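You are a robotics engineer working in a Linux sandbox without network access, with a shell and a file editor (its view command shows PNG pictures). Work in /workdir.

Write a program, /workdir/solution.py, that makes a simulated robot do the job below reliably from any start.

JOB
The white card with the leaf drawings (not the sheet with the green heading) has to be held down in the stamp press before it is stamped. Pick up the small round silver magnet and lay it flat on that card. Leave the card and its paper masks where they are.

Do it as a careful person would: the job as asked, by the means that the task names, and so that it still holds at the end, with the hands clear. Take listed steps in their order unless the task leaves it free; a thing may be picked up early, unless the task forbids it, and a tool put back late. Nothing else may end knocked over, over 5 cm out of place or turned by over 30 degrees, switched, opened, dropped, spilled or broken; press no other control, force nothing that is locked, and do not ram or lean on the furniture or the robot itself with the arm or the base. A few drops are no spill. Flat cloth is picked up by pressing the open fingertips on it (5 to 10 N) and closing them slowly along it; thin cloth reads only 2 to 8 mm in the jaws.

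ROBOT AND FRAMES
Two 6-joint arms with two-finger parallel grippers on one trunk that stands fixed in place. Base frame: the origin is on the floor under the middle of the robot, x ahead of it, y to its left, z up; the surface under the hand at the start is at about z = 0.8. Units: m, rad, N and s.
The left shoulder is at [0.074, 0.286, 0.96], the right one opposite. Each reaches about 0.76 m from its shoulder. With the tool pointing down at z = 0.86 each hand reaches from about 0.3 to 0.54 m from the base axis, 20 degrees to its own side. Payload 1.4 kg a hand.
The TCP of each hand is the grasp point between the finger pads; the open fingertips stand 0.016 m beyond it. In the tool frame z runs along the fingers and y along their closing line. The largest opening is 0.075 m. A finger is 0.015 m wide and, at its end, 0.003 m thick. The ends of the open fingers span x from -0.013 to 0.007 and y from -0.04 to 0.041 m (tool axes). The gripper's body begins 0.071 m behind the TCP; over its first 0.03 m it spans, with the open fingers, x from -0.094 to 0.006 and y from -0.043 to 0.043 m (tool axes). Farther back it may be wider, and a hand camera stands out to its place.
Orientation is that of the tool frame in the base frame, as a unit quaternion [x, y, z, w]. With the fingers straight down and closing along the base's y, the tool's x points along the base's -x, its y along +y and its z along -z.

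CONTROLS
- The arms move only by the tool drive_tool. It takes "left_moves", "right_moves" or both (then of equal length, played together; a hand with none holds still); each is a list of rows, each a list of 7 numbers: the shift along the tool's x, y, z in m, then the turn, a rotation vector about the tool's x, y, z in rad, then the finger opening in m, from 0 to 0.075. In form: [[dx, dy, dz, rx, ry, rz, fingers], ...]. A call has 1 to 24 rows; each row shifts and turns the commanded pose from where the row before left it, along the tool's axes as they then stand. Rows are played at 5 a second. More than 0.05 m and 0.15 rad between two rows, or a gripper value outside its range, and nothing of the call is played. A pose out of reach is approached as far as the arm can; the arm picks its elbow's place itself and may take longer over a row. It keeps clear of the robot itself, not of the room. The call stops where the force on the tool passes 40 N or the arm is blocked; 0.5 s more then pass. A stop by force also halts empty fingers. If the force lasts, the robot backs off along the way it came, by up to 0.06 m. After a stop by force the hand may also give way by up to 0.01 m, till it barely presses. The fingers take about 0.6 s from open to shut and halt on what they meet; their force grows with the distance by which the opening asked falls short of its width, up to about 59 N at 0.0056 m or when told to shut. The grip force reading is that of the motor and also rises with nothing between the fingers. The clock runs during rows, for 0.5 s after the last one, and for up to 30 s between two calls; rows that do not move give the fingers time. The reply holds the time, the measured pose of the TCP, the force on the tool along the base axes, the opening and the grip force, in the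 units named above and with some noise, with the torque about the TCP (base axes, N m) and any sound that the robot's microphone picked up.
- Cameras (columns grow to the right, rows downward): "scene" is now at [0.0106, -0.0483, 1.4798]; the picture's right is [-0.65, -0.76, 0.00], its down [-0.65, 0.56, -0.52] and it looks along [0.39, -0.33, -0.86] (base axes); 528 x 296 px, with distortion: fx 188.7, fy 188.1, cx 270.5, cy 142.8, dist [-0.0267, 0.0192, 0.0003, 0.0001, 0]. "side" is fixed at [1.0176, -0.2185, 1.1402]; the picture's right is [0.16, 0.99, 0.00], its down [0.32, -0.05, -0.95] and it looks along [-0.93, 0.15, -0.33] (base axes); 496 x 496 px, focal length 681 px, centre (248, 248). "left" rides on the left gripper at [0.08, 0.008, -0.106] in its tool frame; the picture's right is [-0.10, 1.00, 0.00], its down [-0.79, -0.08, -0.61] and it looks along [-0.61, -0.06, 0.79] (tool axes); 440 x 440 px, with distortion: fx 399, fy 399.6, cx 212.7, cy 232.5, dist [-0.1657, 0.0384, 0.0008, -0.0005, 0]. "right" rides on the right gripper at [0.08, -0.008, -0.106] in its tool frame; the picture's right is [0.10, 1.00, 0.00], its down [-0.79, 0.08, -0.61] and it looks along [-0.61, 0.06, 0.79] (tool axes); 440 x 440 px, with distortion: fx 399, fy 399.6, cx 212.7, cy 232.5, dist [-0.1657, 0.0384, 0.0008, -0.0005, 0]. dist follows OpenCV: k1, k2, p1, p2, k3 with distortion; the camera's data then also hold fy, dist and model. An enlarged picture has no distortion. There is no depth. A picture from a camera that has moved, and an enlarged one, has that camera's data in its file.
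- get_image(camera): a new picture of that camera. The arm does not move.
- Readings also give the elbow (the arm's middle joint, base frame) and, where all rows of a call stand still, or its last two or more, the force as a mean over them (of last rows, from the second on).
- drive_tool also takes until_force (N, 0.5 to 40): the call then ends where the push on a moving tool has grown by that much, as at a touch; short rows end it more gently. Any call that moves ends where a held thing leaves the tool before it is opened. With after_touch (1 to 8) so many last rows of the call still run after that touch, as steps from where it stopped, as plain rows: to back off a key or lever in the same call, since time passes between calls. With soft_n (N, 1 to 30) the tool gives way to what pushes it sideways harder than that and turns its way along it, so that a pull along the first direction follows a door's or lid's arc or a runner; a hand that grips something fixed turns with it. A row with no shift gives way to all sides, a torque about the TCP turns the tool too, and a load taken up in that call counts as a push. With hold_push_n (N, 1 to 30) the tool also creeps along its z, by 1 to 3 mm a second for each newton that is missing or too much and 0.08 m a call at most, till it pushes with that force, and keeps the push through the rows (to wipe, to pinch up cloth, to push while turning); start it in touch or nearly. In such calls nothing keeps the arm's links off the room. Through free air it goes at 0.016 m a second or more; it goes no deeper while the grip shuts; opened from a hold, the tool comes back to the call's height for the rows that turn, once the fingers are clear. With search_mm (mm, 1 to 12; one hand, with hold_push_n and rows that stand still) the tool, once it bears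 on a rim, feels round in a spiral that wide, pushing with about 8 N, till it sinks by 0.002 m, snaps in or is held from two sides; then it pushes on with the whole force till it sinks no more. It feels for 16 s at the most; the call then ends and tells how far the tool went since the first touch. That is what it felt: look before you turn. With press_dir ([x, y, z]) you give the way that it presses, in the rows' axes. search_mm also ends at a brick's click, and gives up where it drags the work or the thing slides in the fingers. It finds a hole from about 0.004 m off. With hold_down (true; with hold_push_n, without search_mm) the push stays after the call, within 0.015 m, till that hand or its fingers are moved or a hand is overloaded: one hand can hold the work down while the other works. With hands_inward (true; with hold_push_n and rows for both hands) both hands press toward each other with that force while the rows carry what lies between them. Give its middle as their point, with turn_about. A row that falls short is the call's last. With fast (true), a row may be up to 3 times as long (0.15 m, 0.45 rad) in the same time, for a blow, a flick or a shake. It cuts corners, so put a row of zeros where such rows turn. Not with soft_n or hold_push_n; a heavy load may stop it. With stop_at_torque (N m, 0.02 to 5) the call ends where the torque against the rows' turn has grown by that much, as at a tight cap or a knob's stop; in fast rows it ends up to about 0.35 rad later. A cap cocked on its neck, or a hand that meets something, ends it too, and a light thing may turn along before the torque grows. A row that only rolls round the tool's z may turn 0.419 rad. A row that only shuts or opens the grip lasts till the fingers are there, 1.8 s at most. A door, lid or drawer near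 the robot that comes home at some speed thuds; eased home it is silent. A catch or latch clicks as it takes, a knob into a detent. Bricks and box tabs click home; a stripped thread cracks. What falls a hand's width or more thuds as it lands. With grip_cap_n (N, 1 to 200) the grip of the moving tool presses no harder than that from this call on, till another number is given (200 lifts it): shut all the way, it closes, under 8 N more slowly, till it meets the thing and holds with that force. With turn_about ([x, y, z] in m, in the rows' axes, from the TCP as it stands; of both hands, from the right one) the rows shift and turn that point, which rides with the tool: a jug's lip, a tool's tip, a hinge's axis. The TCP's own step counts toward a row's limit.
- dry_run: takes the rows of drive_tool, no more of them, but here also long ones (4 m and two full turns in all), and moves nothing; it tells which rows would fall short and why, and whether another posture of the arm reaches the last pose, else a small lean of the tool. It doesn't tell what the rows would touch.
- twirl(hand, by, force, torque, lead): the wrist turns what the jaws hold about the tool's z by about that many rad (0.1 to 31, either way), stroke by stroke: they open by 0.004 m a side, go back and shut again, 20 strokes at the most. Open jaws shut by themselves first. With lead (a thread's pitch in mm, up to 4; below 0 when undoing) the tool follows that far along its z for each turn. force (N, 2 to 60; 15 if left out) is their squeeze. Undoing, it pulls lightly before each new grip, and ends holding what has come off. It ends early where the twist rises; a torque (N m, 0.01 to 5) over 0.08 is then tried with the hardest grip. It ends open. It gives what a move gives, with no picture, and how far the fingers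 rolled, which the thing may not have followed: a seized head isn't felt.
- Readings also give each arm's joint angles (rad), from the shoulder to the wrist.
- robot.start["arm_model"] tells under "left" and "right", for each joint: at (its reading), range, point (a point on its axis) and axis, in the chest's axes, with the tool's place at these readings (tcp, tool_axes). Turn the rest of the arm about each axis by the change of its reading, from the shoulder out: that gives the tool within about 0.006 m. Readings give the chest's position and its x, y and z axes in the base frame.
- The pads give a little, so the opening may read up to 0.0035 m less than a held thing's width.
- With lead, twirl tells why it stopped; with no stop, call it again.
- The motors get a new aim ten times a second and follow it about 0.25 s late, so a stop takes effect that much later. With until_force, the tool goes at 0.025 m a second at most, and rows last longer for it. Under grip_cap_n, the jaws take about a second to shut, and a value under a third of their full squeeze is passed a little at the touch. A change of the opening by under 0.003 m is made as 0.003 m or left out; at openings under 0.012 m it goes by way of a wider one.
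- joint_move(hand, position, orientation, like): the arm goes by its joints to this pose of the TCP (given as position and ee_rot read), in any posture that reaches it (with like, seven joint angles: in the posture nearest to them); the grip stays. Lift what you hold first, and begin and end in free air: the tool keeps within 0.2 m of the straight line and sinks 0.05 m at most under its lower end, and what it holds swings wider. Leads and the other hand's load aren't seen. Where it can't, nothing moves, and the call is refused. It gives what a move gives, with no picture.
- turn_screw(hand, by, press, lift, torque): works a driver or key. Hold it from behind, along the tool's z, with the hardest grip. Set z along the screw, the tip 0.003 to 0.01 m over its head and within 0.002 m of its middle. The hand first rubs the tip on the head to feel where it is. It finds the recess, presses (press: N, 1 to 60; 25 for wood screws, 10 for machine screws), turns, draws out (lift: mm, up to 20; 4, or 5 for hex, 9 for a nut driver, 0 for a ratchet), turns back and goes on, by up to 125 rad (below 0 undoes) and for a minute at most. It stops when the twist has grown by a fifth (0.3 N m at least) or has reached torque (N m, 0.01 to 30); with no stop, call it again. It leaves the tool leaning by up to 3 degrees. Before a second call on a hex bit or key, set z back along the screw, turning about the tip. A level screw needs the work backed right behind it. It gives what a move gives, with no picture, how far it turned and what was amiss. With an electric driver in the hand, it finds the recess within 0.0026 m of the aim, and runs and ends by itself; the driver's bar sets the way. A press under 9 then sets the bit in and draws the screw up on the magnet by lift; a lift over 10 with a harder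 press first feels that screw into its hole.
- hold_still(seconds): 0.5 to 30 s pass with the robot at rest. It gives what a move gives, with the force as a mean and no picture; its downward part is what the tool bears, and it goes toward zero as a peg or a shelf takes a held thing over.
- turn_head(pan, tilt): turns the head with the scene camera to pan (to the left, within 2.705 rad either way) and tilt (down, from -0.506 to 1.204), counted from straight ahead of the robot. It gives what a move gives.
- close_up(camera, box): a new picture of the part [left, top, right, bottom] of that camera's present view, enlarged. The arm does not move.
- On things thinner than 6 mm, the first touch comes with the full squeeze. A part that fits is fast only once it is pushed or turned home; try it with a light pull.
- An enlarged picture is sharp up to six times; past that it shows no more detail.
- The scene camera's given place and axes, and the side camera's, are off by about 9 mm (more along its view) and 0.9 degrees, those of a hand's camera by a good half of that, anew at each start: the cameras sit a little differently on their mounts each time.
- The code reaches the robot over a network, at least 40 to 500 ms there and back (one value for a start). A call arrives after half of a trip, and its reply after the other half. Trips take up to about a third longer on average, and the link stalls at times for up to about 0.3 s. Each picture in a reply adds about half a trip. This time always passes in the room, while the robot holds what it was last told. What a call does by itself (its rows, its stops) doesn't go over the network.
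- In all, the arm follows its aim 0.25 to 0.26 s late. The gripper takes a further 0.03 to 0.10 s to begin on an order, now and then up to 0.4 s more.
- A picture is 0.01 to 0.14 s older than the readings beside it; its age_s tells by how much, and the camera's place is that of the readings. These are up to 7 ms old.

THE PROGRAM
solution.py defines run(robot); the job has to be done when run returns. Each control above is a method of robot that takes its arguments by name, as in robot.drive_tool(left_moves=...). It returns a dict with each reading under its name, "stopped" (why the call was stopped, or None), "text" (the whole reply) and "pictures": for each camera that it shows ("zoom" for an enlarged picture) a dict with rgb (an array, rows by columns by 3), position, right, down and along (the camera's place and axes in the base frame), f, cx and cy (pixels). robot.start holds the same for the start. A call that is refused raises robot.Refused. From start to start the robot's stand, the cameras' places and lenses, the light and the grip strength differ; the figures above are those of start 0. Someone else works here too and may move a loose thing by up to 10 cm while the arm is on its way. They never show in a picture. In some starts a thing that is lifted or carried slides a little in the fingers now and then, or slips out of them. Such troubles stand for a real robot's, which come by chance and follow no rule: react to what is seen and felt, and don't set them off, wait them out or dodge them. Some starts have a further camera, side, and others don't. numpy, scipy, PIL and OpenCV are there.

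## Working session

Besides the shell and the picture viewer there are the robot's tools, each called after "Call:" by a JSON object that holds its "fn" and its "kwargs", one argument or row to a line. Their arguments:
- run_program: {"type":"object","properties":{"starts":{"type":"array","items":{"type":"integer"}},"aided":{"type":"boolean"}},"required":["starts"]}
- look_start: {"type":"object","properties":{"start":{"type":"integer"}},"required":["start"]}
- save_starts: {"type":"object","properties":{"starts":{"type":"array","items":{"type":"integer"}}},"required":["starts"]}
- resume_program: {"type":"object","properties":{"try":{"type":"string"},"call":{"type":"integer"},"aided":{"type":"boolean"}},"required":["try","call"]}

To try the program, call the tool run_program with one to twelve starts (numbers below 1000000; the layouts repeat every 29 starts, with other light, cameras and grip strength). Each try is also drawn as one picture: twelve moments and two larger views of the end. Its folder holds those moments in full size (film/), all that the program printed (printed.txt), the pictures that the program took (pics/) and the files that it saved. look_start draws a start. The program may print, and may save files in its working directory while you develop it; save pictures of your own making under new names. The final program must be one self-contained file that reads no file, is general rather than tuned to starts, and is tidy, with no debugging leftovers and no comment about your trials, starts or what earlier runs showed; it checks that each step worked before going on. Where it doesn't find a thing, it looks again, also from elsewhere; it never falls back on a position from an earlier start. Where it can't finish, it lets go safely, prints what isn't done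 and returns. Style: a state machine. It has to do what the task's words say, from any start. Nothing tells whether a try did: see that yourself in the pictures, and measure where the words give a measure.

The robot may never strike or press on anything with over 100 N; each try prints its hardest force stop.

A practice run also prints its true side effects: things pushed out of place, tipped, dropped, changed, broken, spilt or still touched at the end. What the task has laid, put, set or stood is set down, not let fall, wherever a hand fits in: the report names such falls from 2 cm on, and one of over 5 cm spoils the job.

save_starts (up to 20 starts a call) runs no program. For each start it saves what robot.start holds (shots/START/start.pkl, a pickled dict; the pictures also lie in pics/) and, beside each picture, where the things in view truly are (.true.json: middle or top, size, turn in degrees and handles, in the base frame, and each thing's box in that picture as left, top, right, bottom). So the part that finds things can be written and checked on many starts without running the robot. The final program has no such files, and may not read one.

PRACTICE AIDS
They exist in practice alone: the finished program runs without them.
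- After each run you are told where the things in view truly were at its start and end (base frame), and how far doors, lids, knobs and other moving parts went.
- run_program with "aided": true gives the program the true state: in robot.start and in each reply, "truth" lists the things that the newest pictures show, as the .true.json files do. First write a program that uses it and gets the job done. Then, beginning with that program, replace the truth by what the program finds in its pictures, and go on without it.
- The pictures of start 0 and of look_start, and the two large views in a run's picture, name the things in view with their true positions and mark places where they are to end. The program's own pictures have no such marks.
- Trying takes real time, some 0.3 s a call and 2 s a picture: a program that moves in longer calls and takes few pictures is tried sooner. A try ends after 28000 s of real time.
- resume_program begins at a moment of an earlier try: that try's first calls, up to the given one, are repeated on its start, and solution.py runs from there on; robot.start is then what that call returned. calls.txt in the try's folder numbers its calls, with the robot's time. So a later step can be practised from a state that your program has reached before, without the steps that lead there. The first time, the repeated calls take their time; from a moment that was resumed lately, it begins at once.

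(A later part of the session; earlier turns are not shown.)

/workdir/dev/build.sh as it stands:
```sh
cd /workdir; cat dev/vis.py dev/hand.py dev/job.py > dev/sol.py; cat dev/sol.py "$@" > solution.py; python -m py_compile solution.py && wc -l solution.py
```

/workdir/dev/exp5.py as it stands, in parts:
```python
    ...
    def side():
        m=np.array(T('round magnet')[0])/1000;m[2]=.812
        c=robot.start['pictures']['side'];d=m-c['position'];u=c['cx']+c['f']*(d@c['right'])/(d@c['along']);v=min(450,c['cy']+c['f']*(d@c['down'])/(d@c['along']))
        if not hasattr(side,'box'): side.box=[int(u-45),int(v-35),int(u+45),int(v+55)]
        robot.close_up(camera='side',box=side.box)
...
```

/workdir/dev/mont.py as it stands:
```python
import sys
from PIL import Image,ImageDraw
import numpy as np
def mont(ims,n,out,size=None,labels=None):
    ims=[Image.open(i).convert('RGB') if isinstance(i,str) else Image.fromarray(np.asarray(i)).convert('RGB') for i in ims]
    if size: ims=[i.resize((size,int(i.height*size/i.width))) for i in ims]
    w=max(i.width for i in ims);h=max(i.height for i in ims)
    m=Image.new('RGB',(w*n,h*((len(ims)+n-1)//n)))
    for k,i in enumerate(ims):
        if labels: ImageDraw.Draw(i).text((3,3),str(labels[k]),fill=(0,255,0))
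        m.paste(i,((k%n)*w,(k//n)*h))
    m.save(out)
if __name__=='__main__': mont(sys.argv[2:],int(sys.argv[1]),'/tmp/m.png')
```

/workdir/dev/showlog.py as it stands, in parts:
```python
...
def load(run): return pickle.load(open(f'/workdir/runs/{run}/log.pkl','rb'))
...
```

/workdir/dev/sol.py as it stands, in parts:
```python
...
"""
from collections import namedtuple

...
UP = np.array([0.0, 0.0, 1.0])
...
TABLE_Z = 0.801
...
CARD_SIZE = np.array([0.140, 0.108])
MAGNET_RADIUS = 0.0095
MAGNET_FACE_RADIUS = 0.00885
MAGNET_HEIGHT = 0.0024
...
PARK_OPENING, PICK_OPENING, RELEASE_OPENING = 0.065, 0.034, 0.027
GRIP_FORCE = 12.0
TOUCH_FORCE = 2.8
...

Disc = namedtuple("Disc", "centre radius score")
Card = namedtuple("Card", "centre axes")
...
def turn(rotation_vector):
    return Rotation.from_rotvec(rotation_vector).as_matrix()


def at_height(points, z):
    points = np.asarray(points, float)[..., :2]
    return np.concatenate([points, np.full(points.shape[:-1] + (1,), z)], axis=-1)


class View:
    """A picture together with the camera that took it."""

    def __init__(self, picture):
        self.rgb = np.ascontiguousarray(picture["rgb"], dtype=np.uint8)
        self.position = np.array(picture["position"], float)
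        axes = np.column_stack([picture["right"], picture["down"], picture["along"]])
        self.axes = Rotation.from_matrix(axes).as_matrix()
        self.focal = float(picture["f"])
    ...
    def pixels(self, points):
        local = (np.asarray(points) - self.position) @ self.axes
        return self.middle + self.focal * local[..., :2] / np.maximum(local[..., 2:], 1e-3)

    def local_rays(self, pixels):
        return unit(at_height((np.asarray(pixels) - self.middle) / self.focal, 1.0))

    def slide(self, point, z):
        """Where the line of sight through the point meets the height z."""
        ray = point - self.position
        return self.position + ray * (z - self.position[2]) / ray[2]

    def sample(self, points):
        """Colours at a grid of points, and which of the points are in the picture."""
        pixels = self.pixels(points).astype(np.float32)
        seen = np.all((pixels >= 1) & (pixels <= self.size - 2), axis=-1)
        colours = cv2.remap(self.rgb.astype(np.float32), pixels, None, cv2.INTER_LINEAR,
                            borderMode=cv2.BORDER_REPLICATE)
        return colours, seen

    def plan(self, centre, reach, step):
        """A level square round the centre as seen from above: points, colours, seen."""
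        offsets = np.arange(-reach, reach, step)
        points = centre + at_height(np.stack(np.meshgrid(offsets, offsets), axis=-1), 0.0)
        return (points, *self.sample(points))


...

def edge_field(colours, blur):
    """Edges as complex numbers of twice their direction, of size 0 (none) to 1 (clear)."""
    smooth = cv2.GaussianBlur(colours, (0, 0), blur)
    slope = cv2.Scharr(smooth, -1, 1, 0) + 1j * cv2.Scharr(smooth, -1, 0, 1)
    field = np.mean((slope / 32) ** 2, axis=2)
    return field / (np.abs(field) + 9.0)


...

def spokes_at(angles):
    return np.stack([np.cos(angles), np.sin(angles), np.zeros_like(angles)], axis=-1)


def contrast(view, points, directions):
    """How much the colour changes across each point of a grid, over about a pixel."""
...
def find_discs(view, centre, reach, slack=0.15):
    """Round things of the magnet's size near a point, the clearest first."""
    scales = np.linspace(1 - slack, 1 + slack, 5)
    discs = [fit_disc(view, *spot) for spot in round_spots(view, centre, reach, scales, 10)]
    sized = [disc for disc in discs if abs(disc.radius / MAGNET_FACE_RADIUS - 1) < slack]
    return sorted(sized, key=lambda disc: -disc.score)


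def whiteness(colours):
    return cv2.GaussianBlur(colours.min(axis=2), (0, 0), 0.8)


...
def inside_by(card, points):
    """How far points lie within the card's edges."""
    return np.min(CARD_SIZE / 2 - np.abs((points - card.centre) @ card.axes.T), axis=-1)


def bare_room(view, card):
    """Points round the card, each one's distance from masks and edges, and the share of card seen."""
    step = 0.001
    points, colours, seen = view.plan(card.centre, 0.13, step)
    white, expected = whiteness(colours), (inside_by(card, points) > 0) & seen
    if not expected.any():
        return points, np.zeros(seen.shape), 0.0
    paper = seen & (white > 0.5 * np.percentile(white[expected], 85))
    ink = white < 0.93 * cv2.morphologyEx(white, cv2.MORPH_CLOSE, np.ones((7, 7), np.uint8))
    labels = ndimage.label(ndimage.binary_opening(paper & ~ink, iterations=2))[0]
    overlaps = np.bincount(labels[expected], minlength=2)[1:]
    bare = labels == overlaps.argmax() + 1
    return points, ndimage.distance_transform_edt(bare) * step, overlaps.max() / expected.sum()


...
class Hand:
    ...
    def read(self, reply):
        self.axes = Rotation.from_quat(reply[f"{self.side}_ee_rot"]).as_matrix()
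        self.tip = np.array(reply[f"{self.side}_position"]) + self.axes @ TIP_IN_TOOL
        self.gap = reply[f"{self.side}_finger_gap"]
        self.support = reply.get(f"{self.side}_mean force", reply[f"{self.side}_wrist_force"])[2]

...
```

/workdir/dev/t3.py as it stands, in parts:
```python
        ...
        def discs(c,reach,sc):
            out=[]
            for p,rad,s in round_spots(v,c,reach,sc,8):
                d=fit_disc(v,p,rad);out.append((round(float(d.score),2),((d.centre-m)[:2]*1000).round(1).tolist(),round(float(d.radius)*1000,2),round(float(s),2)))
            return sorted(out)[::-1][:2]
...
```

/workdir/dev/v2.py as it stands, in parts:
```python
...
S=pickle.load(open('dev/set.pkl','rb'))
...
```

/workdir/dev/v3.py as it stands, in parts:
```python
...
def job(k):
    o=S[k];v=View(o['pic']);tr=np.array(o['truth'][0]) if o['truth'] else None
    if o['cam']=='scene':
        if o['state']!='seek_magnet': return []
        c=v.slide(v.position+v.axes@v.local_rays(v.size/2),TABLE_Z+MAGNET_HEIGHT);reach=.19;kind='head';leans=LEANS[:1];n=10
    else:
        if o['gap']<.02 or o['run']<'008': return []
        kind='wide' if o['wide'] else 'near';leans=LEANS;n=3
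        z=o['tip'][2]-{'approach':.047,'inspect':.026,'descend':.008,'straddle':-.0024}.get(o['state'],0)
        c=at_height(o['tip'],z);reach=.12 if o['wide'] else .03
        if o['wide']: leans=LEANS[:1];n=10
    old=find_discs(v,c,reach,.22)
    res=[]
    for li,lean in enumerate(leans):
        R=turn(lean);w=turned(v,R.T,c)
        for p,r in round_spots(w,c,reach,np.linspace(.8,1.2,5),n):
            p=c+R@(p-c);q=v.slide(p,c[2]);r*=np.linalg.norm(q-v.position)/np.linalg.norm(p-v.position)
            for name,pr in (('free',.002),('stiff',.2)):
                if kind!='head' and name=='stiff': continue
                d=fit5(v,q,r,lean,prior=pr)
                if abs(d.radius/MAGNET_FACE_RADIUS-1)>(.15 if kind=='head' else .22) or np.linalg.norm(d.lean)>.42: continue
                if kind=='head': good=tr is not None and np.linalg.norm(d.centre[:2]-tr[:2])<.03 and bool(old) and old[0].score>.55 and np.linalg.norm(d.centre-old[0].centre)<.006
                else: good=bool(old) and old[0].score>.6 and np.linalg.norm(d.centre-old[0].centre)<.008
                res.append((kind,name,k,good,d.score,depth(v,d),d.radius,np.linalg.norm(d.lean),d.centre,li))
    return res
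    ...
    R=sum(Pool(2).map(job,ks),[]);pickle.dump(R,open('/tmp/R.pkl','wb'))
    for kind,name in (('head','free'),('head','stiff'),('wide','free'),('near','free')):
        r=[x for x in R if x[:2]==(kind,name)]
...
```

```bash
cd /workdir && time OMP_NUM_THREADS=1 python dev/v3.py
```

```text
head free 51 
 good low score 61:0.76/0.63/r8.9/l8 241:0.76/0.43/r9.0/l7 165:0.77/0.67/r9.0/l6 326:0.78/0.57/r8.7/l7 218:0.79/0.56/r8.9/l6 461:0.79/0.56/r8.9/l6 
 good low depth 242:0.82/0.42/r8.9/l7 241:0.76/0.43/r9.0/l7 350:0.84/0.45/r9.3/l3 138:0.82/0.47/r8.8/l4 3:0.86/0.47/r9.2/l2 291:0.87/0.48/r8.2/l11 
 good hi lean 291:0.87/0.48/r8.2/l11 61:0.76/0.63/r8.9/l8 609:0.82/0.49/r9.2/l8 191:0.81/0.57/r8.8/l8 242:0.82/0.42/r8.9/l7 326:0.78/0.57/r8.7/l7 
 bad 420:0.58/0.76/r7.8/l4 76:0.57/0.65/r7.8/l3 113:0.57/0.40/r7.6/l9 18:0.57/0.53/r8.2/l13 3:0.56/0.57/r7.7/l2 16:0.56/0.63/r7.7/l4 16:0.56/0.58/r7.7/l5 31:0.56/0.53/r8.3/l14 76:0.56/0.55/r8.4/l6 205:0.56/0.59/r7.5/l4 206:0.56/0.66/r7.6/l4 385:0.56/0.57/r7.7/l4 5:0.55/0.69/r7.9/l6 31:0.55/0.60/r7.7/l2
head stiff 50 
 good low score 241:0.76/0.43/r9.0/l7 252:0.78/0.49/r9.3/l0 218:0.78/0.52/r9.1/l0 383:0.78/0.48/r9.2/l0 461:0.78/0.52/r9.1/l0 61:0.80/0.62/r9.1/l0 
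 good low depth 242:0.80/0.42/r9.2/l0 241:0.76/0.43/r9.0/l7 350:0.85/0.44/r9.4/l0 3:0.84/0.47/r9.3/l0 138:0.83/0.48/r9.0/l0 383:0.78/0.48/r9.2/l0 
 good hi lean 241:0.76/0.43/r9.0/l7 242:0.80/0.42/r9.2/l0 281:0.91/0.57/r9.1/l0 279:0.94/0.57/r9.1/l0 302:0.86/0.51/r9.2/l0 191:0.84/0.59/r9.0/l0 
 bad 112:0.63/0.23/r10.1/l0 190:0.62/0.25/r10.2/l0 640:0.57/0.66/r7.6/l0 314:0.57/0.59/r7.7/l0 420:0.56/0.77/r7.7/l0 3:0.55/0.57/r7.6/l0 5:0.55/0.61/r7.6/l0 31:0.55/0.61/r7.6/l0 76:0.55/0.65/r7.6/l0 76:0.55/0.63/r7.7/l0 280:0.55/0.68/r7.8/l0 352:0.55/0.57/r7.8/l0 385:0.55/0.60/r7.5/l0 611:0.55/0.69/r7.6/l0
wide free 64 
 good low score 249:0.62/0.56/r7.2/l2 258:0.68/0.28/r8.6/l3 247:0.73/0.50/r8.5/l3 157:0.77/0.74/r8.5/l3 272:0.78/0.67/r9.2/l4 223:0.80/0.78/r9.0/l2 
 good low depth 258:0.68/0.28/r8.6/l3 296:0.84/0.44/r8.7/l3 148:0.99/0.47/r9.0/l3 161:1.00/0.48/r8.8/l2 308:0.89/0.49/r8.8/l3 247:0.73/0.50/r8.5/l3 
 good hi lean 272:0.78/0.67/r9.2/l4 209:0.83/0.72/r10.0/l4 170:0.84/0.70/r9.2/l4 308:0.89/0.49/r8.8/l3 296:0.84/0.44/r8.7/l3 502:0.85/0.74/r9.1/l3 
 bad 263:0.85/0.26/r9.5/l19 83:0.84/0.32/r9.6/l19 70:0.75/0.31/r9.7/l12 227:0.65/0.30/r8.4/l17 223:0.63/0.71/r6.9/l3 694:0.63/0.65/r10.5/l15 642:0.62/0.62/r7.9/l1 249:0.62/0.55/r7.3/l8 557:0.62/0.53/r7.5/l3 629:0.62/0.65/r7.4/l1 272:0.60/0.68/r7.3/l2 601:0.59/0.65/r7.4/l1 247:0.58/0.50/r7.5/l3 258:0.58/0.52/r10.7/l7
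near free 130 
 good low score 260:0.77/0.35/r9.1/l6 273:0.80/0.67/r8.1/l2 261:0.81/0.34/r9.1/l5 158:0.82/0.70/r8.3/l1 224:0.82/0.74/r8.4/l2 425:0.82/0.70/r8.2/l2 
 good low depth 261:0.81/0.34/r9.1/l5 259:0.91/0.35/r8.9/l7 260:0.77/0.35/r9.1/l6 310:0.93/0.36/r8.8/l2 146:0.98/0.38/r8.6/l4 287:0.97/0.41/r8.7/l3 
 good hi lean 259:0.91/0.35/r8.9/l7 260:0.77/0.35/r9.1/l6 261:0.81/0.34/r9.1/l5 299:0.94/0.54/r8.7/l5 666:0.91/0.70/r8.0/l4 146:0.98/0.38/r8.6/l4 
 bad 643:0.97/0.65/r9.6/l3 643:0.95/0.66/r10.1/l1 643:0.95/0.66/r10.1/l0 309:0.86/0.29/r10.8/l7 309:0.75/0.27/r10.3/l10 297:0.72/0.26/r10.7/l5 576:0.66/0.60/r10.4/l11 576:0.66/0.60/r10.4/l11 119:0.65/0.67/r10.1/l21 344:0.63/0.65/r9.6/l21 575:0.63/0.66/r9.5/l19 80:0.62/0.67/r9.7/l23 119:0.62/0.67/r9.9/l20 344:0.62/0.66/r9.8/l19
real	3m29.313s
user	6m29.532s
sys	0m7.361s
```

```bash
cd /workdir && python - <<'EOF'
import re
s=open('dev/v3.py').read()
s=s.replace("d.centre,li))","d.centre,li,d))").replace("(('free',.002),('stiff',.2))","(('free',.002),)").replace("('head','stiff'),","")
open('dev/v3.py','w').write(s)
EOF
OMP_NUM_THREADS=1 python dev/v3.py >/dev/null; cat > dev/v4.py <<'EOF'
from v2 import *
import v2,sys
R=pickle.load(open('/tmp/R.pkl','rb'))
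def met(view,d):
    sp=(spokes_at(np.linspace(0,2*np.pi,60))@turn(d.lean).T)[:,None]
    g=view.sample(d.centre+sp*(d.radius*np.linspace(.2,1.2,21))[:,None])[0].mean(axis=2)
    lo,hi=np.percentile(g,[2,98]);face=np.median(g[:,:13])
    return lo/hi,face/hi,lo/face
for kind in('head','wide','near'):
    r=[(x,met(View(S[x[2]]['pic']),x[10])) for x in R if x[0]==kind and x[4]>.5]
    f=lambda x:'%d:%.2f/%.2f/%.2f/%.2f'%(x[0][2],x[0][4],*x[1])
    g=[x for x in r if x[0][3] and x[0][4]>.65];b=[x for x in r if not x[0][3]]
    def u(l):
        s=set();return [x for x in l if not(x[0][2] in s or s.add(x[0][2]))]
    print(kind,'\n good hi lo/face',*map(f,u(sorted(g,key=lambda x:-x[1][2]))[:10]),'\n bad',*map(f,u(sorted(b,key=lambda x:-x[0][4]))[:14]),'\n bad low',*map(f,u(sorted(b,key=lambda x:x[1][2]))[:10]))
EOF
python dev/v4.py
```

```text
head 
 good hi lo/face 138:0.82/0.36/0.48/0.74 281:0.90/0.31/0.42/0.73 279:0.92/0.30/0.43/0.69 302:0.86/0.31/0.47/0.67 99:0.85/0.32/0.48/0.66 252:0.80/0.20/0.35/0.57 241:0.76/0.22/0.41/0.53 242:0.82/0.21/0.43/0.50 383:0.80/0.33/0.66/0.50 497:0.81/0.33/0.67/0.49 
 bad 420:0.58/0.15/0.22/0.68 76:0.57/0.22/0.28/0.80 113:0.57/0.33/0.52/0.63 18:0.57/0.25/0.27/0.91 3:0.56/0.31/0.37/0.83 16:0.56/0.27/0.33/0.81 31:0.56/0.22/0.26/0.87 205:0.56/0.28/0.36/0.78 206:0.56/0.21/0.29/0.75 385:0.56/0.27/0.32/0.87 5:0.55/0.20/0.25/0.79 231:0.55/0.22/0.31/0.69 280:0.55/0.20/0.25/0.77 338:0.55/0.24/0.31/0.78 
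 bad low 421:0.51/0.12/0.26/0.48 180:0.52/0.13/0.26/0.51 167:0.51/0.14/0.26/0.52 565:0.51/0.13/0.24/0.53 177:0.53/0.15/0.28/0.54 169:0.53/0.15/0.28/0.55 545:0.51/0.12/0.22/0.56 63:0.52/0.12/0.21/0.56 553:0.52/0.12/0.22/0.57 551:0.53/0.17/0.29/0.58
wide 
 good hi lo/face 143:0.95/0.36/0.40/0.90 284:0.93/0.39/0.44/0.88 104:1.00/0.35/0.40/0.88 308:0.89/0.40/0.46/0.86 148:0.99/0.32/0.40/0.78 109:1.00/0.29/0.40/0.73 296:0.84/0.33/0.55/0.61 214:0.99/0.19/0.35/0.54 122:1.00/0.17/0.34/0.50 258:0.68/0.21/0.43/0.48 
 bad 263:0.85/0.67/0.89/0.76 83:0.84/0.06/0.87/0.07 70:0.75/0.42/0.87/0.48 227:0.65/0.09/0.92/0.10 223:0.63/0.17/0.27/0.66 694:0.63/0.28/0.31/0.89 642:0.62/0.26/0.30/0.87 249:0.62/0.30/0.37/0.81 557:0.62/0.13/0.43/0.31 629:0.62/0.24/0.28/0.86 272:0.60/0.21/0.23/0.89 601:0.59/0.25/0.30/0.85 247:0.58/0.30/0.37/0.82 258:0.58/0.33/0.36/0.91 
 bad low 83:0.84/0.06/0.87/0.07 227:0.65/0.09/0.92/0.10 200:0.54/0.13/0.93/0.14 161:0.56/0.17/0.92/0.19 122:0.56/0.25/0.93/0.27 557:0.62/0.13/0.43/0.31 263:0.53/0.20/0.48/0.43 331:0.54/0.20/0.46/0.43 209:0.53/0.17/0.39/0.45 682:0.52/0.17/0.36/0.46
near 
 good hi lo/face 364:0.67/0.43/0.50/0.86 376:0.66/0.42/0.49/0.85 372:0.75/0.40/0.48/0.83 360:0.71/0.40/0.49/0.83 368:0.67/0.40/0.48/0.82 285:0.69/0.41/0.50/0.82 310:0.70/0.54/0.66/0.82 484:0.66/0.45/0.56/0.80 492:0.67/0.45/0.57/0.80 448:0.66/0.45/0.57/0.80 
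 bad 643:0.97/0.14/0.82/0.17 309:0.86/0.65/0.88/0.74 297:0.72/0.32/0.91/0.35 576:0.66/0.36/0.39/0.90 119:0.65/0.28/0.32/0.87 344:0.63/0.32/0.36/0.90 575:0.63/0.31/0.34/0.91 80:0.62/0.29/0.33/0.89 602:0.62/0.30/0.33/0.91 615:0.62/0.29/0.33/0.89 68:0.62/0.37/0.41/0.89 93:0.62/0.34/0.37/0.91 94:0.62/0.41/0.45/0.90 120:0.62/0.34/0.38/0.89 
 bad low 643:0.97/0.14/0.82/0.17 558:0.53/0.07/0.34/0.20 297:0.72/0.32/0.91/0.35 547:0.52/0.13/0.34/0.38 119:0.51/0.11/0.29/0.39 210:0.53/0.13/0.30/0.43 587:0.53/0.16/0.36/0.45 559:0.57/0.17/0.37/0.47 700:0.58/0.16/0.33/0.50 508:0.59/0.17/0.33/0.51
```

```bash
cd /workdir && cat > dev/v4.py <<'EOF'
from v2 import *
R=pickle.load(open('/tmp/R.pkl','rb'))
def met(view,d):
    to=view.position-d.centre
    sp=(spokes_at(np.arctan2(to[1],to[0])+np.linspace(-1,1,30))@turn(d.lean).T)[:,None]
    g=view.sample(d.centre+sp*(d.radius+np.linspace(-.003,.003,25))[:,None])[0].mean(axis=2)
    return (np.median(g.min(axis=1)/g.max(axis=1)),np.median(g[:,:8])/np.median(g.min(axis=1)))
for kind in('head','wide','near'):
    r=[(x,met(View(S[x[2]]['pic']),x[10])) for x in R if x[0]==kind and x[4]>.5]
    f=lambda x:'%d:%.2f/%.2f/%.2f'%(x[0][2],x[0][4],*x[1])
    g=[x for x in r if x[0][3] and x[0][4]>.65];b=[x for x in r if not x[0][3]]
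    def u(l):
        s=set();return [x for x in l if not(x[0][2] in s or s.add(x[0][2]))]
    print(kind,'\n good hi',*map(f,u(sorted(g,key=lambda x:-x[1][0]))[:10]),'\n bad',*map(f,u(sorted(b,key=lambda x:-x[0][4]))[:14]),'\n bad passing',*map(f,u(sorted([x for x in b if x[1][0]<.58],key=lambda x:-x[0][4]))[:10]))
EOF
python dev/v4.py
```

```text
head 
 good hi 138:0.82/0.41/1.24 242:0.82/0.36/1.26 302:0.86/0.35/1.48 241:0.76/0.34/1.15 525:0.89/0.34/3.01 497:0.81/0.34/2.91 252:0.80/0.34/1.15 16:0.82/0.34/2.96 350:0.84/0.33/3.06 383:0.80/0.33/3.04 
 bad 420:0.58/0.14/1.53 76:0.57/0.26/1.31 113:0.57/0.54/1.01 18:0.57/0.56/1.49 3:0.56/0.38/1.17 16:0.56/0.29/1.34 31:0.56/0.49/1.51 205:0.56/0.35/1.43 206:0.56/0.19/1.75 385:0.56/0.28/1.42 5:0.55/0.18/1.88 231:0.55/0.24/1.61 280:0.55/0.22/1.82 338:0.55/0.26/1.44 
 bad passing 420:0.58/0.14/1.53 76:0.57/0.26/1.31 113:0.57/0.54/1.01 18:0.57/0.56/1.49 3:0.56/0.38/1.17 16:0.56/0.29/1.34 31:0.56/0.49/1.51 205:0.56/0.35/1.43 206:0.56/0.19/1.75 385:0.56/0.28/1.42
wide 
 good hi 308:0.89/0.49/1.29 284:0.93/0.41/1.26 296:0.84/0.40/2.55 143:0.95/0.39/1.09 247:0.73/0.38/1.27 258:0.68/0.38/1.25 148:0.99/0.32/1.61 104:1.00/0.31/1.54 109:1.00/0.22/1.98 92:0.81/0.21/3.71 
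 bad 263:0.85/0.73/1.25 83:0.84/0.66/1.35 70:0.75/0.66/1.31 227:0.65/0.62/1.41 223:0.63/0.17/1.65 694:0.63/0.28/1.14 642:0.62/0.28/1.74 249:0.62/0.36/1.40 557:0.62/0.36/1.59 629:0.62/0.25/1.55 272:0.60/0.23/1.94 601:0.59/0.26/1.52 247:0.58/0.38/1.35 258:0.58/0.39/1.06 
 bad passing 223:0.63/0.17/1.65 694:0.63/0.28/1.14 642:0.62/0.28/1.74 249:0.62/0.36/1.40 557:0.62/0.36/1.59 629:0.62/0.25/1.55 272:0.60/0.23/1.94 601:0.59/0.26/1.52 247:0.58/0.38/1.35 258:0.58/0.39/1.06
near 
 good hi 649:0.70/0.83/1.13 345:0.67/0.76/1.11 133:0.66/0.68/1.25 310:0.70/0.67/1.09 667:0.66/0.64/1.21 586:0.68/0.62/1.17 299:0.66/0.60/1.55 696:0.68/0.60/1.22 616:0.68/0.60/1.30 285:0.69/0.58/1.14 
 bad 643:0.97/0.09/8.15 309:0.86/0.63/1.39 297:0.72/0.65/1.41 576:0.66/0.35/1.08 119:0.65/0.28/1.08 344:0.63/0.31/1.10 575:0.63/0.28/1.09 80:0.62/0.27/1.09 602:0.62/0.28/1.09 615:0.62/0.27/1.10 68:0.62/0.36/1.09 93:0.62/0.33/1.07 94:0.62/0.42/1.05 120:0.62/0.36/1.09 
 bad passing 643:0.97/0.09/8.15 576:0.66/0.35/1.08 119:0.65/0.28/1.08 344:0.63/0.31/1.10 575:0.63/0.28/1.09 80:0.62/0.27/1.09 602:0.62/0.28/1.09 615:0.62/0.27/1.10 68:0.62/0.36/1.09 93:0.62/0.33/1.07
```

```bash
cd /workdir && cat > dev/v4.py <<'EOF'
from v2 import *
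R=pickle.load(open('/tmp/R.pkl','rb'))
def met(view,d):
    sp=(spokes_at(np.linspace(0,2*np.pi,60))@turn(d.lean).T)[:,None]
    g=view.sample(d.centre+sp*(d.radius*np.linspace(.3,1.7,15))[:,None])[0]
    face,ground=g[:,:6],np.median(g[:,-4:],axis=(0,1))
    return (np.median(np.linalg.norm(face-ground,axis=2))/np.linalg.norm(ground),np.median(np.linalg.norm(face-ground,axis=2)))
for kind in('head','wide','near'):
    r=[(x,met(View(S[x[2]]['pic']),x[10])) for x in R if x[0]==kind and x[4]>.5]
    f=lambda x:'%d:%.2f/%.2f/%.0f'%(x[0][2],x[0][4],*x[1])
    g=[x for x in r if x[0][3] and x[0][4]>.65];b=[x for x in r if not x[0][3]]
    def u(l):
        s=set();return [x for x in l if not(x[0][2] in s or s.add(x[0][2]))]
    print(kind,'\n good lo',*map(f,u(sorted(g,key=lambda x:x[1][1]))[:10]),'\n bad',*map(f,u(sorted(b,key=lambda x:-x[0][4]))[:14]),'\n bad passing',*map(f,u(sorted([x for x in b if x[1][1]>22],key=lambda x:-x[0][4]))[:12]))
EOF
python dev/v4.py
```

```text
head 
 good lo 242:0.82/0.29/68 241:0.76/0.31/72 291:0.87/0.24/77 565:0.87/1.63/89 678:0.84/1.48/91 563:0.82/1.66/91 676:0.85/1.50/91 609:0.82/0.91/97 74:0.82/0.92/98 636:0.84/0.99/100 
 bad 420:0.58/0.17/10 76:0.57/0.13/8 113:0.57/0.09/11 18:0.57/0.20/22 3:0.56/0.09/10 16:0.56/0.20/22 31:0.56/0.26/27 205:0.56/0.12/10 206:0.56/0.16/10 385:0.56/0.15/14 5:0.55/0.11/10 231:0.55/0.12/10 280:0.55/0.25/19 338:0.55/0.19/19 
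 bad passing 18:0.57/0.20/22 31:0.56/0.26/27 76:0.56/0.39/26 527:0.53/0.20/23
wide 
 good lo 258:0.68/0.32/77 247:0.73/0.35/78 424:0.80/1.94/95 157:0.77/1.95/95 272:0.78/1.69/102 209:0.83/1.71/104 682:0.92/1.49/105 196:0.84/2.00/107 660:0.85/1.57/111 236:0.84/1.57/112 
 bad 263:0.85/0.11/40 83:0.84/0.12/40 70:0.75/0.14/49 227:0.65/0.11/39 223:0.63/0.10/7 694:0.63/0.09/7 642:0.62/0.10/8 249:0.62/0.23/18 557:0.62/0.09/8 629:0.62/0.12/9 272:0.60/0.08/3 601:0.59/0.10/8 247:0.58/0.21/15 258:0.58/0.05/4 
 bad passing 263:0.85/0.11/40 83:0.84/0.12/40 70:0.75/0.14/49 227:0.65/0.11/39 122:0.56/2.84/167 161:0.56/2.11/149 143:0.53/0.27/30
near 
 good lo 259:0.68/0.10/22 261:0.80/0.20/34 260:0.77/0.22/36 299:0.66/0.18/46 298:0.96/0.24/64 310:0.93/0.29/76 146:0.98/0.33/81 145:0.99/0.35/85 286:0.98/0.35/91 287:0.97/0.36/93 
 bad 643:0.97/1.48/192 309:0.86/0.12/41 297:0.72/0.12/44 576:0.66/0.03/4 119:0.65/0.05/5 344:0.63/0.03/4 575:0.63/0.02/2 80:0.62/0.03/3 602:0.62/0.03/3 615:0.62/0.03/3 68:0.62/0.05/7 93:0.62/0.03/4 94:0.62/0.04/7 120:0.62/0.04/5 
 bad passing 643:0.97/1.48/192 309:0.86/0.12/41 297:0.72/0.12/44 513:0.54/0.30/32 514:0.52/0.47/41 519:0.51/0.44/39 535:0.51/0.37/39
```

```bash
cd /workdir && mkdir -p dev/old1 && cp dev/vis.py dev/hand.py dev/job.py dev/sol.py dev/dbg.py dev/old1/ && python - <<'EOF'
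s=open('dev/vis.py').read()
a=s.index('def edge_field');b=s.index('def whiteness')
new='''def edge_field(colours):
    """Edges as complex numbers of twice their direction, of size 0 (none) to 1 (clear)."""
    smooth = cv2.GaussianBlur(colours, (0, 0), 1.0)
    slope = cv2.Scharr(smooth, -1, 1, 0) + 1j * cv2.Scharr(smooth, -1, 0, 1)
    field = np.mean((slope / 32) ** 2, axis=2)
    return field / (np.abs(field) + 9.0)


def round_spots(view, centre, reach, lean):
    """The most ring-like places of about the magnet's size and the given lean, as rough discs."""
    step = 0.0007
    points, colours, seen = view.plan(centre, reach, step, lean)
    field = edge_field(colours) * ndimage.binary_erosion(seen, iterations=3)
    radii = MAGNET_FACE_RADIUS * np.linspace(1 - SIZE_SLACK, 1 + SIZE_SLACK, 5)
    span = np.arange(-22, 23)
    grid = span[None, :] + 1j * span[:, None]
    answers = []
    for radius in radii:
        ring = np.exp(-0.5 * (np.abs(grid) - radius / step) ** 2)
        kernel = ring / ring.sum() * np.exp(2j * np.angle(grid))
        answers.append(cv2.filter2D(field.real, -1, kernel.real) + cv2.filter2D(field.imag, -1, kernel.imag))
    best, which = np.max(answers, axis=0), np.argmax(answers, axis=0)
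    peaks = np.argwhere((best == ndimage.maximum_filter(best, 11)) & (best > 0.15))
    peaks = sorted(map(tuple, peaks), key=lambda peak: -best[peak])[:10]
    return [Disc(points[peak], radii[which[peak]], lean) for peak in peaks]


def fan(view, disc, offsets):
    """A grid of points at these offsets from a disc's rim, a row for each of BEARINGS, and the rows' ways."""
    away = disc.centre - view.position
    spokes = (spokes_at(np.arctan2(away[1], away[0]) + BEARINGS) @ turn(disc.lean).T)[:, None]
    return disc.centre + spokes * (disc.radius + offsets)[:, None], spokes


def contrast(view, points, directions):
    """How the colour changes across each point of a grid, over about a pixel."""
    half_step = directions * max(0.0003, 0.6 * np.linalg.norm(points[0, 0] - view.position) / view.focal)
    (ahead, seen), (behind, _) = view.sample(points + half_step), view.sample(points - half_step)
    return cv2.GaussianBlur(ahead - behind, (0, 0), 1.0) * seen[..., None]


def fit_disc(view, disc, band):
    """Fit a disc to the sharpest edge near its rim; on the near side, to where the dark wall begins."""
    points, spokes = fan(view, disc, np.arange(-band, band, 0.0001))
    change = contrast(view, points, spokes)
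    foot_of_wall = (change.sum(axis=2) > 0) & (np.abs(BEARINGS) > 1.1)[:, None]
    sharpest = np.argmax(np.linalg.norm(change, axis=2) * np.where(foot_of_wall, 0.3, 1.0), axis=1)
    rays = points[np.arange(len(points)), sharpest] - view.position

    def misfits(guess):
        middle, normal = at_height(guess, disc.centre[2]) - view.position, np.array([guess[4], -guess[3], 1.0])
        rim = rays * (middle @ normal / (rays @ normal))[:, None]
        return np.append(np.linalg.norm(rim - middle, axis=1) - guess[2], 0.002 * guess[3:])

    fit = least_squares(misfits, [*disc.centre[:2], disc.radius, *disc.lean[:2]], loss="cauchy", f_scale=0.0003,
                        x_scale=[0.001, 0.001, 0.001, 0.1, 0.1], max_nfev=30).x
    return Disc(at_height(fit, disc.centre[2]), fit[2], at_height(fit[3:], 0.0))


def likeness(view, disc):
    """The share of a disc's rim that shows; 0 unless it has the magnet's size, own colour and dark wall."""
    if abs(disc.radius / MAGNET_FACE_RADIUS - 1) > SIZE_SLACK or np.linalg.norm(disc.lean) > 0.5:
        return 0.0
    offsets = np.linspace(-0.006, 0.006, 49)
    colours = view.sample(fan(view, disc, offsets)[0])[0]
    face, ground = colours[:, offsets < -0.0015], np.median(colours[:, offsets > 0.0035], axis=(0, 1))
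    wall = colours.mean(axis=2)[np.abs(BEARINGS) > 2.1][:, np.abs(offsets) < 0.003] + 1.0
    if np.median(np.linalg.norm(face - ground, axis=2)) < 20 or np.median(wall.min(axis=1) / wall.max(axis=1)) > 0.56:
        return 0.0
    points, spokes = fan(view, disc, np.linspace(-0.0007, 0.0007, 11))
    across, along = (np.sum(contrast(view, points, way) ** 2, axis=2).mean(axis=1)
                     for way in (spokes, np.cross(turn(disc.lean) @ UP, spokes)))
    return np.mean(across > 6 * along + 25)


def find_magnet(view, centre, reach, leans=LEANS):
    """The middle of the magnet's top if it is seen near a point, its distance told by its size."""
    best, best_likeness = None, 0.62
    for lean in leans:
        for rough in round_spots(view, centre, reach, lean):
            disc = fit_disc(view, fit_disc(view, rough, 0.002), 0.0015)
            disc_likeness = likeness(view, disc)
            if disc_likeness > best_likeness:
                best = view.position + (disc.centre - view.position) * MAGNET_FACE_RADIUS / disc.radius
                best_likeness = disc_likeness
            if best_likeness > 0.78:
                return best
    return best


'''
s=s[:a]+new+s[b:]
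s=s.replace('MAGNET_FACE_RADIUS = 0.00885','MAGNET_FACE_RADIUS = 0.0088')
s=s.replace('Disc = namedtuple("Disc", "centre radius score")','''# The search. Leans are rotation vectors; bearings run round a disc from its far side.
SIZE_SLACK = 0.2
LEANS = np.array([[0.0, 0.0, 0.0]] + [[0.22 * np.cos(way), 0.22 * np.sin(way), 0.0] for way in np.arange(8) * np.pi / 4])
BEARINGS = np.linspace(-np.pi, np.pi, 120, endpoint=False)

Disc = namedtuple("Disc", "centre radius lean")''')
s=s.replace('''    def plan(self, centre, reach, step):
        """A level square round the centre as seen from above: points, colours, seen."""
        offsets = np.arange(-reach, reach, step)
        points = centre + at_height(np.stack(np.meshgrid(offsets, offsets), axis=-1), 0.0)
''','''    def plan(self, centre, reach, step, lean=(0.0, 0.0, 0.0)):
        """A square round the centre as seen from straight above it: points, colours, seen."""
        offsets = np.arange(-reach, reach, step)
        points = centre + np.stack(np.meshgrid(offsets, offsets), axis=-1) @ turn(lean).T[:2]
''')
s=s.replace('''class View:''','''def spokes_at(angles):
    return np.stack([np.cos(angles), np.sin(angles), np.zeros_like(angles)], axis=-1)


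class View:''')
a=s.index('def bare_room')
s=s[:a]+'''def edge_facing(card, point):
    """The line square to the card's nearest edge if the point is by the press's raised frame, else None."""
    insets = CARD_SIZE / 2 - np.abs((point - card.centre) @ card.axes.T)
    return card.axes[insets.argmin()] if insets.min() > -0.042 else None


def find_spot(view, card, wish):
    """The place on the card, clear of masks and edges, that has most room and lies near the wish."""
    step = 0.001
    points, colours, seen = view.plan(card.centre, 0.13, step)
    white, expected = whiteness(colours), (inside_by(card, points) > 0) & seen
    if not expected.any():
        return None
    paper = seen & (white > 0.5 * np.percentile(white[expected], 85))
    ink = white < 0.93 * cv2.morphologyEx(white, cv2.MORPH_CLOSE, np.ones((7, 7), np.uint8))
    labels = ndimage.label(ndimage.binary_opening(paper & ~ink, iterations=2))[0]
    bare = labels == np.bincount(labels[expected], minlength=2)[1:].argmax() + 1
    room = ndimage.distance_transform_edt(bare) * step
    merit = np.minimum(room, 0.020) - 0.08 * np.linalg.norm(points - wish, axis=-1)
    best = np.unravel_index(merit.argmax(), merit.shape)
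    return points[best] if room[best] > MAGNET_RADIUS + 0.003 else None
'''
s=s.replace('from collections import namedtuple','from collections import Counter, namedtuple')
s=s.replace('GRIP_FORCE = 12.0','CLOSING_FORCE, HOLDING_FORCE = 12.0, 30.0')
open('dev/vis.py','w').write(s)
EOF
cat > dev/v5.py <<'EOF'
import sys,pickle,time,json;sys.path.insert(0,'/workdir/dev')
from vis import *
import vis,importlib.util
sp=importlib.util.spec_from_file_location('old','/workdir/dev/old1/vis.py');old=importlib.util.module_from_spec(sp);sp.loader.exec_module(old)
from multiprocessing import Pool
from PIL import Image
cv2.setNumThreads(1)
S=pickle.load(open('dev/set.pkl','rb'))
def job(k):
    o=S[k];v=View(o['pic'])
    if o['cam']=='scene':
        if v.focal<700: return []
        c=v.slide(v.position+v.axes@v.local_rays(v.size/2),TABLE_Z+MAGNET_HEIGHT);reach=.19;kind='head';leans=LEANS[:1]
    else:
        if o['gap']<.02 or o['run']<'008': return []
        kind='wide' if o['wide'] else o['state'];leans=LEANS
        z=o['tip'][2]-{'approach':.047,'inspect':.026,'descend':.008,'straddle':-.0024}.get(o['state'],0)
        c=at_height(o['tip'],z);reach=.12 if o['wide'] else .03
    d=old.find_discs(old.View(o['pic']),c,reach,.22 if kind!='head' else .15)
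    ref=v.position+(d[0].centre-v.position)*.00885/d[0].radius if d and d[0].score>.6 else None
    t=time.time();m=find_magnet(v,c,reach,leans);t=time.time()-t
    return [(kind,k,ref,m,c[2],t,None if ref is None or m is None else np.linalg.norm(v.slide(m,c[2])-v.slide(ref,c[2])))]
if __name__=='__main__':
    R=sum(Pool(2).map(job,range(len(S)),8),[])
    for kind in sorted({r[0] for r in R}):
        r=[x for x in R if x[0]==kind];b=[x for x in r if x[6] is not None]
        print(kind,len(r),'both',len(b),'only old',[x[1] for x in r if x[3] is None and x[2] is not None],'only new',[x[1] for x in r if x[2] is None and x[3] is not None],'neither',[x[1] for x in r if x[2] is None and x[3] is None] if kind!='head' else '','differ',[(x[1],round(x[6]*1000,1)) for x in b if x[6]>.002],'t %.2f %.2f'%(np.mean([x[5] for x in r]),max(x[5] for x in r)))
        if kind=='straddle':
            dz=[(round((x[3][2]-x[4])*1000,1),x[1]) for x in b if S[x[1]]['run'][:3]!='010'];print(sorted(dz))
        if kind in('wide','descend'): print(np.sort([round((x[3][2]-x[2][2])*1000,1) for x in b]))
    for n in (62,78,1905,1984):
        p=json.load(open('keep24/%03d_zoom.json'%n));p['rgb']=np.array(Image.open('keep24/%03d_zoom.png'%n).convert('RGB'))
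        print(n,find_magnet(View(p),np.array([.47,-.01,.803]),.12))
EOF
time OMP_NUM_THREADS=1 python dev/v5.py | sed 's/np.float64//g'
```

```text
carry 4 both 4 only old [] only new [] neither [] differ [] t 0.33 1.20
descend 52 both 50 only old [] only new [643] neither [248] differ [] t 0.10 2.14
[-3.1 -2.2 -2.2 -2.  -0.1  0.   0.1  0.1  0.1  0.1  0.2  0.2  0.2  0.2
  0.2  0.2  0.2  0.3  0.3  0.3  0.4  0.4  0.4  0.4  0.4  0.4  0.4  0.5
  0.5  0.5  0.5  0.5  0.5  0.5  0.5  0.6  0.6  0.6  0.6  0.6  0.6  0.6
  0.6  0.6  0.7  0.7  0.8  0.9  2.3  2.6]
head 301 both 76 only old [607] only new [1, 72, 111, 291, 312, 348] neither  differ [(124, (3.2)), (336, (2.6))] t 0.42 0.88
straddle 153 both 153 only old [] only new [] neither [] differ [] t 0.05 1.13
[((-1.8), 146), ((-1.4), 185), ((-1.2), 107), ((-1.1), 145), ((-0.9), 536), ((-0.8), 287), ((-0.7), 299), ((-0.7), 519), ((-0.7), 667), ((-0.5), 509), ((-0.5), 531), ((-0.5), 626), ((-0.4), 68), ((-0.4), 81), ((-0.4), 504), ((-0.4), 514), ((-0.3), 548), ((-0.3), 616), ((-0.3), 644), ((-0.2), 120), ((-0.2), 286), ((-0.2), 345), ((-0.2), 631), ((-0.2), 649), ((-0.2), 696), ((-0.1), 133), ((-0.1), 198), ((-0.1), 310), ((-0.1), 603), ((-0.1), 672), ((-0.0), 184), ((0.0), 225), ((-0.0), 238), ((-0.0), 298), ((0.0), 571), ((-0.0), 576), ((-0.0), 621), ((-0.0), 662), ((0.1), 94), ((0.1), 172), ((0.1), 559), ((0.1), 598), ((0.1), 701), ((0.2), 106), ((0.2), 159), ((0.2), 333), ((0.2), 684), ((0.3), 587), ((0.5), 321), ((0.7), 212), ((0.8), 274), ((1.1), 211), ((2.2), 261), ((2.4), 260)]
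wide 64 both 64 only old [] only new [] neither [] differ [(249, (12.8))] t 0.29 4.08
[-9.  -3.1 -2.9 -2.8 -2.3 -2.3 -2.3 -2.2 -2.2 -1.8 -1.7 -1.7 -1.5 -1.2
 -0.2 -0.1  0.  -0.  -0.   0.   0.1  0.1  0.1  0.1  0.2  0.2  0.2  0.2
  0.3  0.3  0.3  0.4  0.4  0.4  0.4  0.4  0.4  0.4  0.4  0.4  0.5  0.5
  0.5  0.5  0.5  0.6  0.6  0.6  0.6  0.6  0.6  0.6  0.6  0.6  0.7  0.7
  0.8  0.8  0.9  0.9  0.9  1.6  6.6 11.1]
62 None
78 None
1905 [ 0.45134724 -0.030887    0.81790167]
1984 [ 0.45079505 -0.03112571  0.81832453]
real	2m56.939s
user	5m18.277s
sys	0m6.609s
```

```bash
cd /workdir && cat > dev/v6.py <<'EOF'
from v5 import *
from mont import mont
np.set_printoptions(precision=4,suppress=True)
ims=[];lab=[]
for k in (607,1,72,111,291,312,348,124,336,249):
    r=job(k)[0];v=View(S[k]['pic']);im=v.rgb.copy()
    print(k,S[k]['truth'],r[2],r[3])
    for p,c in((r[2],(255,0,0)),(r[3],(0,255,0))):
        if p is not None: cv2.circle(im,tuple(v.pixels(p).astype(int).tolist()),22 if c[0] else 25,c,1)
    ims.append(im);lab.append(k)
p=json.load(open('keep24/062_zoom.json'));p['rgb']=np.array(Image.open('keep24/062_zoom.png').convert('RGB'));v=View(p)
c=v.slide(v.position+v.axes@v.local_rays(np.array([237,154])),.812);print(c,v.position)
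im=cv2.resize(v.rgb,None,fx=5,fy=5,interpolation=cv2.INTER_CUBIC)
for lean in LEANS:
    for rough in round_spots(v,c,.02,lean)[:1]:
        d=fit_disc(v,fit_disc(v,rough,.002),.0015);print(lean,d,likeness(v,d))
        for q in v.pixels(fan(v,d,np.zeros(1))[0][:,0]): cv2.circle(im,tuple((q*5+2).astype(int).tolist()),0,(0,255,0))
ims.append(im[620:920,1035:1335]);lab.append(62)
mont(ims,4,'/tmp/m.png',size=370,labels=lab)
EOF
python dev/v6.py | sed 's/np.float64//g;s/array//g'
```

```text
607 ([0.55, 0.05, 0.803], 0) [0.537  0.0378 0.8335] None
1 ([0.55, 0.05, 0.803], 0) None [0.6111 0.0619 0.689 ]
72 ([0.55, 0.05, 0.803], 0) None [0.6609 0.0465 0.6678]
111 ([0.55, 0.05, 0.803], 0) None [0.5269 0.0505 0.817 ]
291 ([0.416, -0.173, 0.81], 3) None [ 0.4577 -0.2064  0.7377]
312 ([0.55, 0.05, 0.803], 0) None [0.6263 0.0637 0.6672]
348 ([0.55, 0.05, 0.803], 0) None [0.6053 0.0616 0.6966]
124 ([0.55, 0.05, 0.803], 0) [0.5573 0.0577 0.8062] [0.6428 0.0669 0.6903]
336 ([0.55, 0.05, 0.803], 0) [0.524  0.0542 0.8488] [0.6398 0.0672 0.6943]
249 ([0.449, 0.112, 0.801], 180) [ 0.5741 -0.0119  0.7747] [ 0.5602 -0.0187  0.7859]
[ 0.4628 -0.0171  0.812 ] [ 0.36   -0.0995  0.9318]
[0. 0. 0.] Disc(centre=([ 0.4605, -0.0153,  0.812 ]), radius=(0.005994980623843746), lean=([0.0286, 0.0388, 0.    ])) 0.0
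[0.22 0.   0.  ] Disc(centre=([ 0.4613, -0.0146,  0.8124]), radius=(0.006823404687583575), lean=([ 0.9529, -0.1094,  0.    ])) 0.0
[0.1556 0.1556 0.    ] Disc(centre=([ 0.4604, -0.0151,  0.8123]), radius=(0.006366294314305174), lean=([0.0681, 0.1568, 0.    ])) 0.0
[0.   0.22 0.  ] Disc(centre=([ 0.4604, -0.0152,  0.8124]), radius=(0.006328425948559063), lean=([0.0688, 0.1505, 0.    ])) 0.0
[-0.1556  0.1556  0.    ] Disc(centre=([ 0.4605, -0.0153,  0.812 ]), radius=(0.006022143990310971), lean=([0.0311, 0.0479, 0.    ])) 0.0
[-0.22  0.    0.  ] Disc(centre=([ 0.4608, -0.0151,  0.8116]), radius=(0.0060145039719256615), lean=([0.0316, 0.0389, 0.    ])) 0.0
[-0.1556 -0.1556  0.    ] Disc(centre=([ 0.4606, -0.0154,  0.8117]), radius=(0.005768811376146101), lean=([ 0.0176, -0.0457,  0.    ])) 0.0
[-0.   -0.22  0.  ] Disc(centre=([ 0.463 , -0.0138,  0.8122]), radius=(0.007070115772632928), lean=([ 0.0582, -0.4005,  0.    ])) 0.675
[ 0.1556 -0.1556  0.    ] Disc(centre=([ 0.4629, -0.0139,  0.8122]), radius=(0.0070112226101562624), lean=([ 0.0903, -0.4332,  0.    ])) 0.0
```

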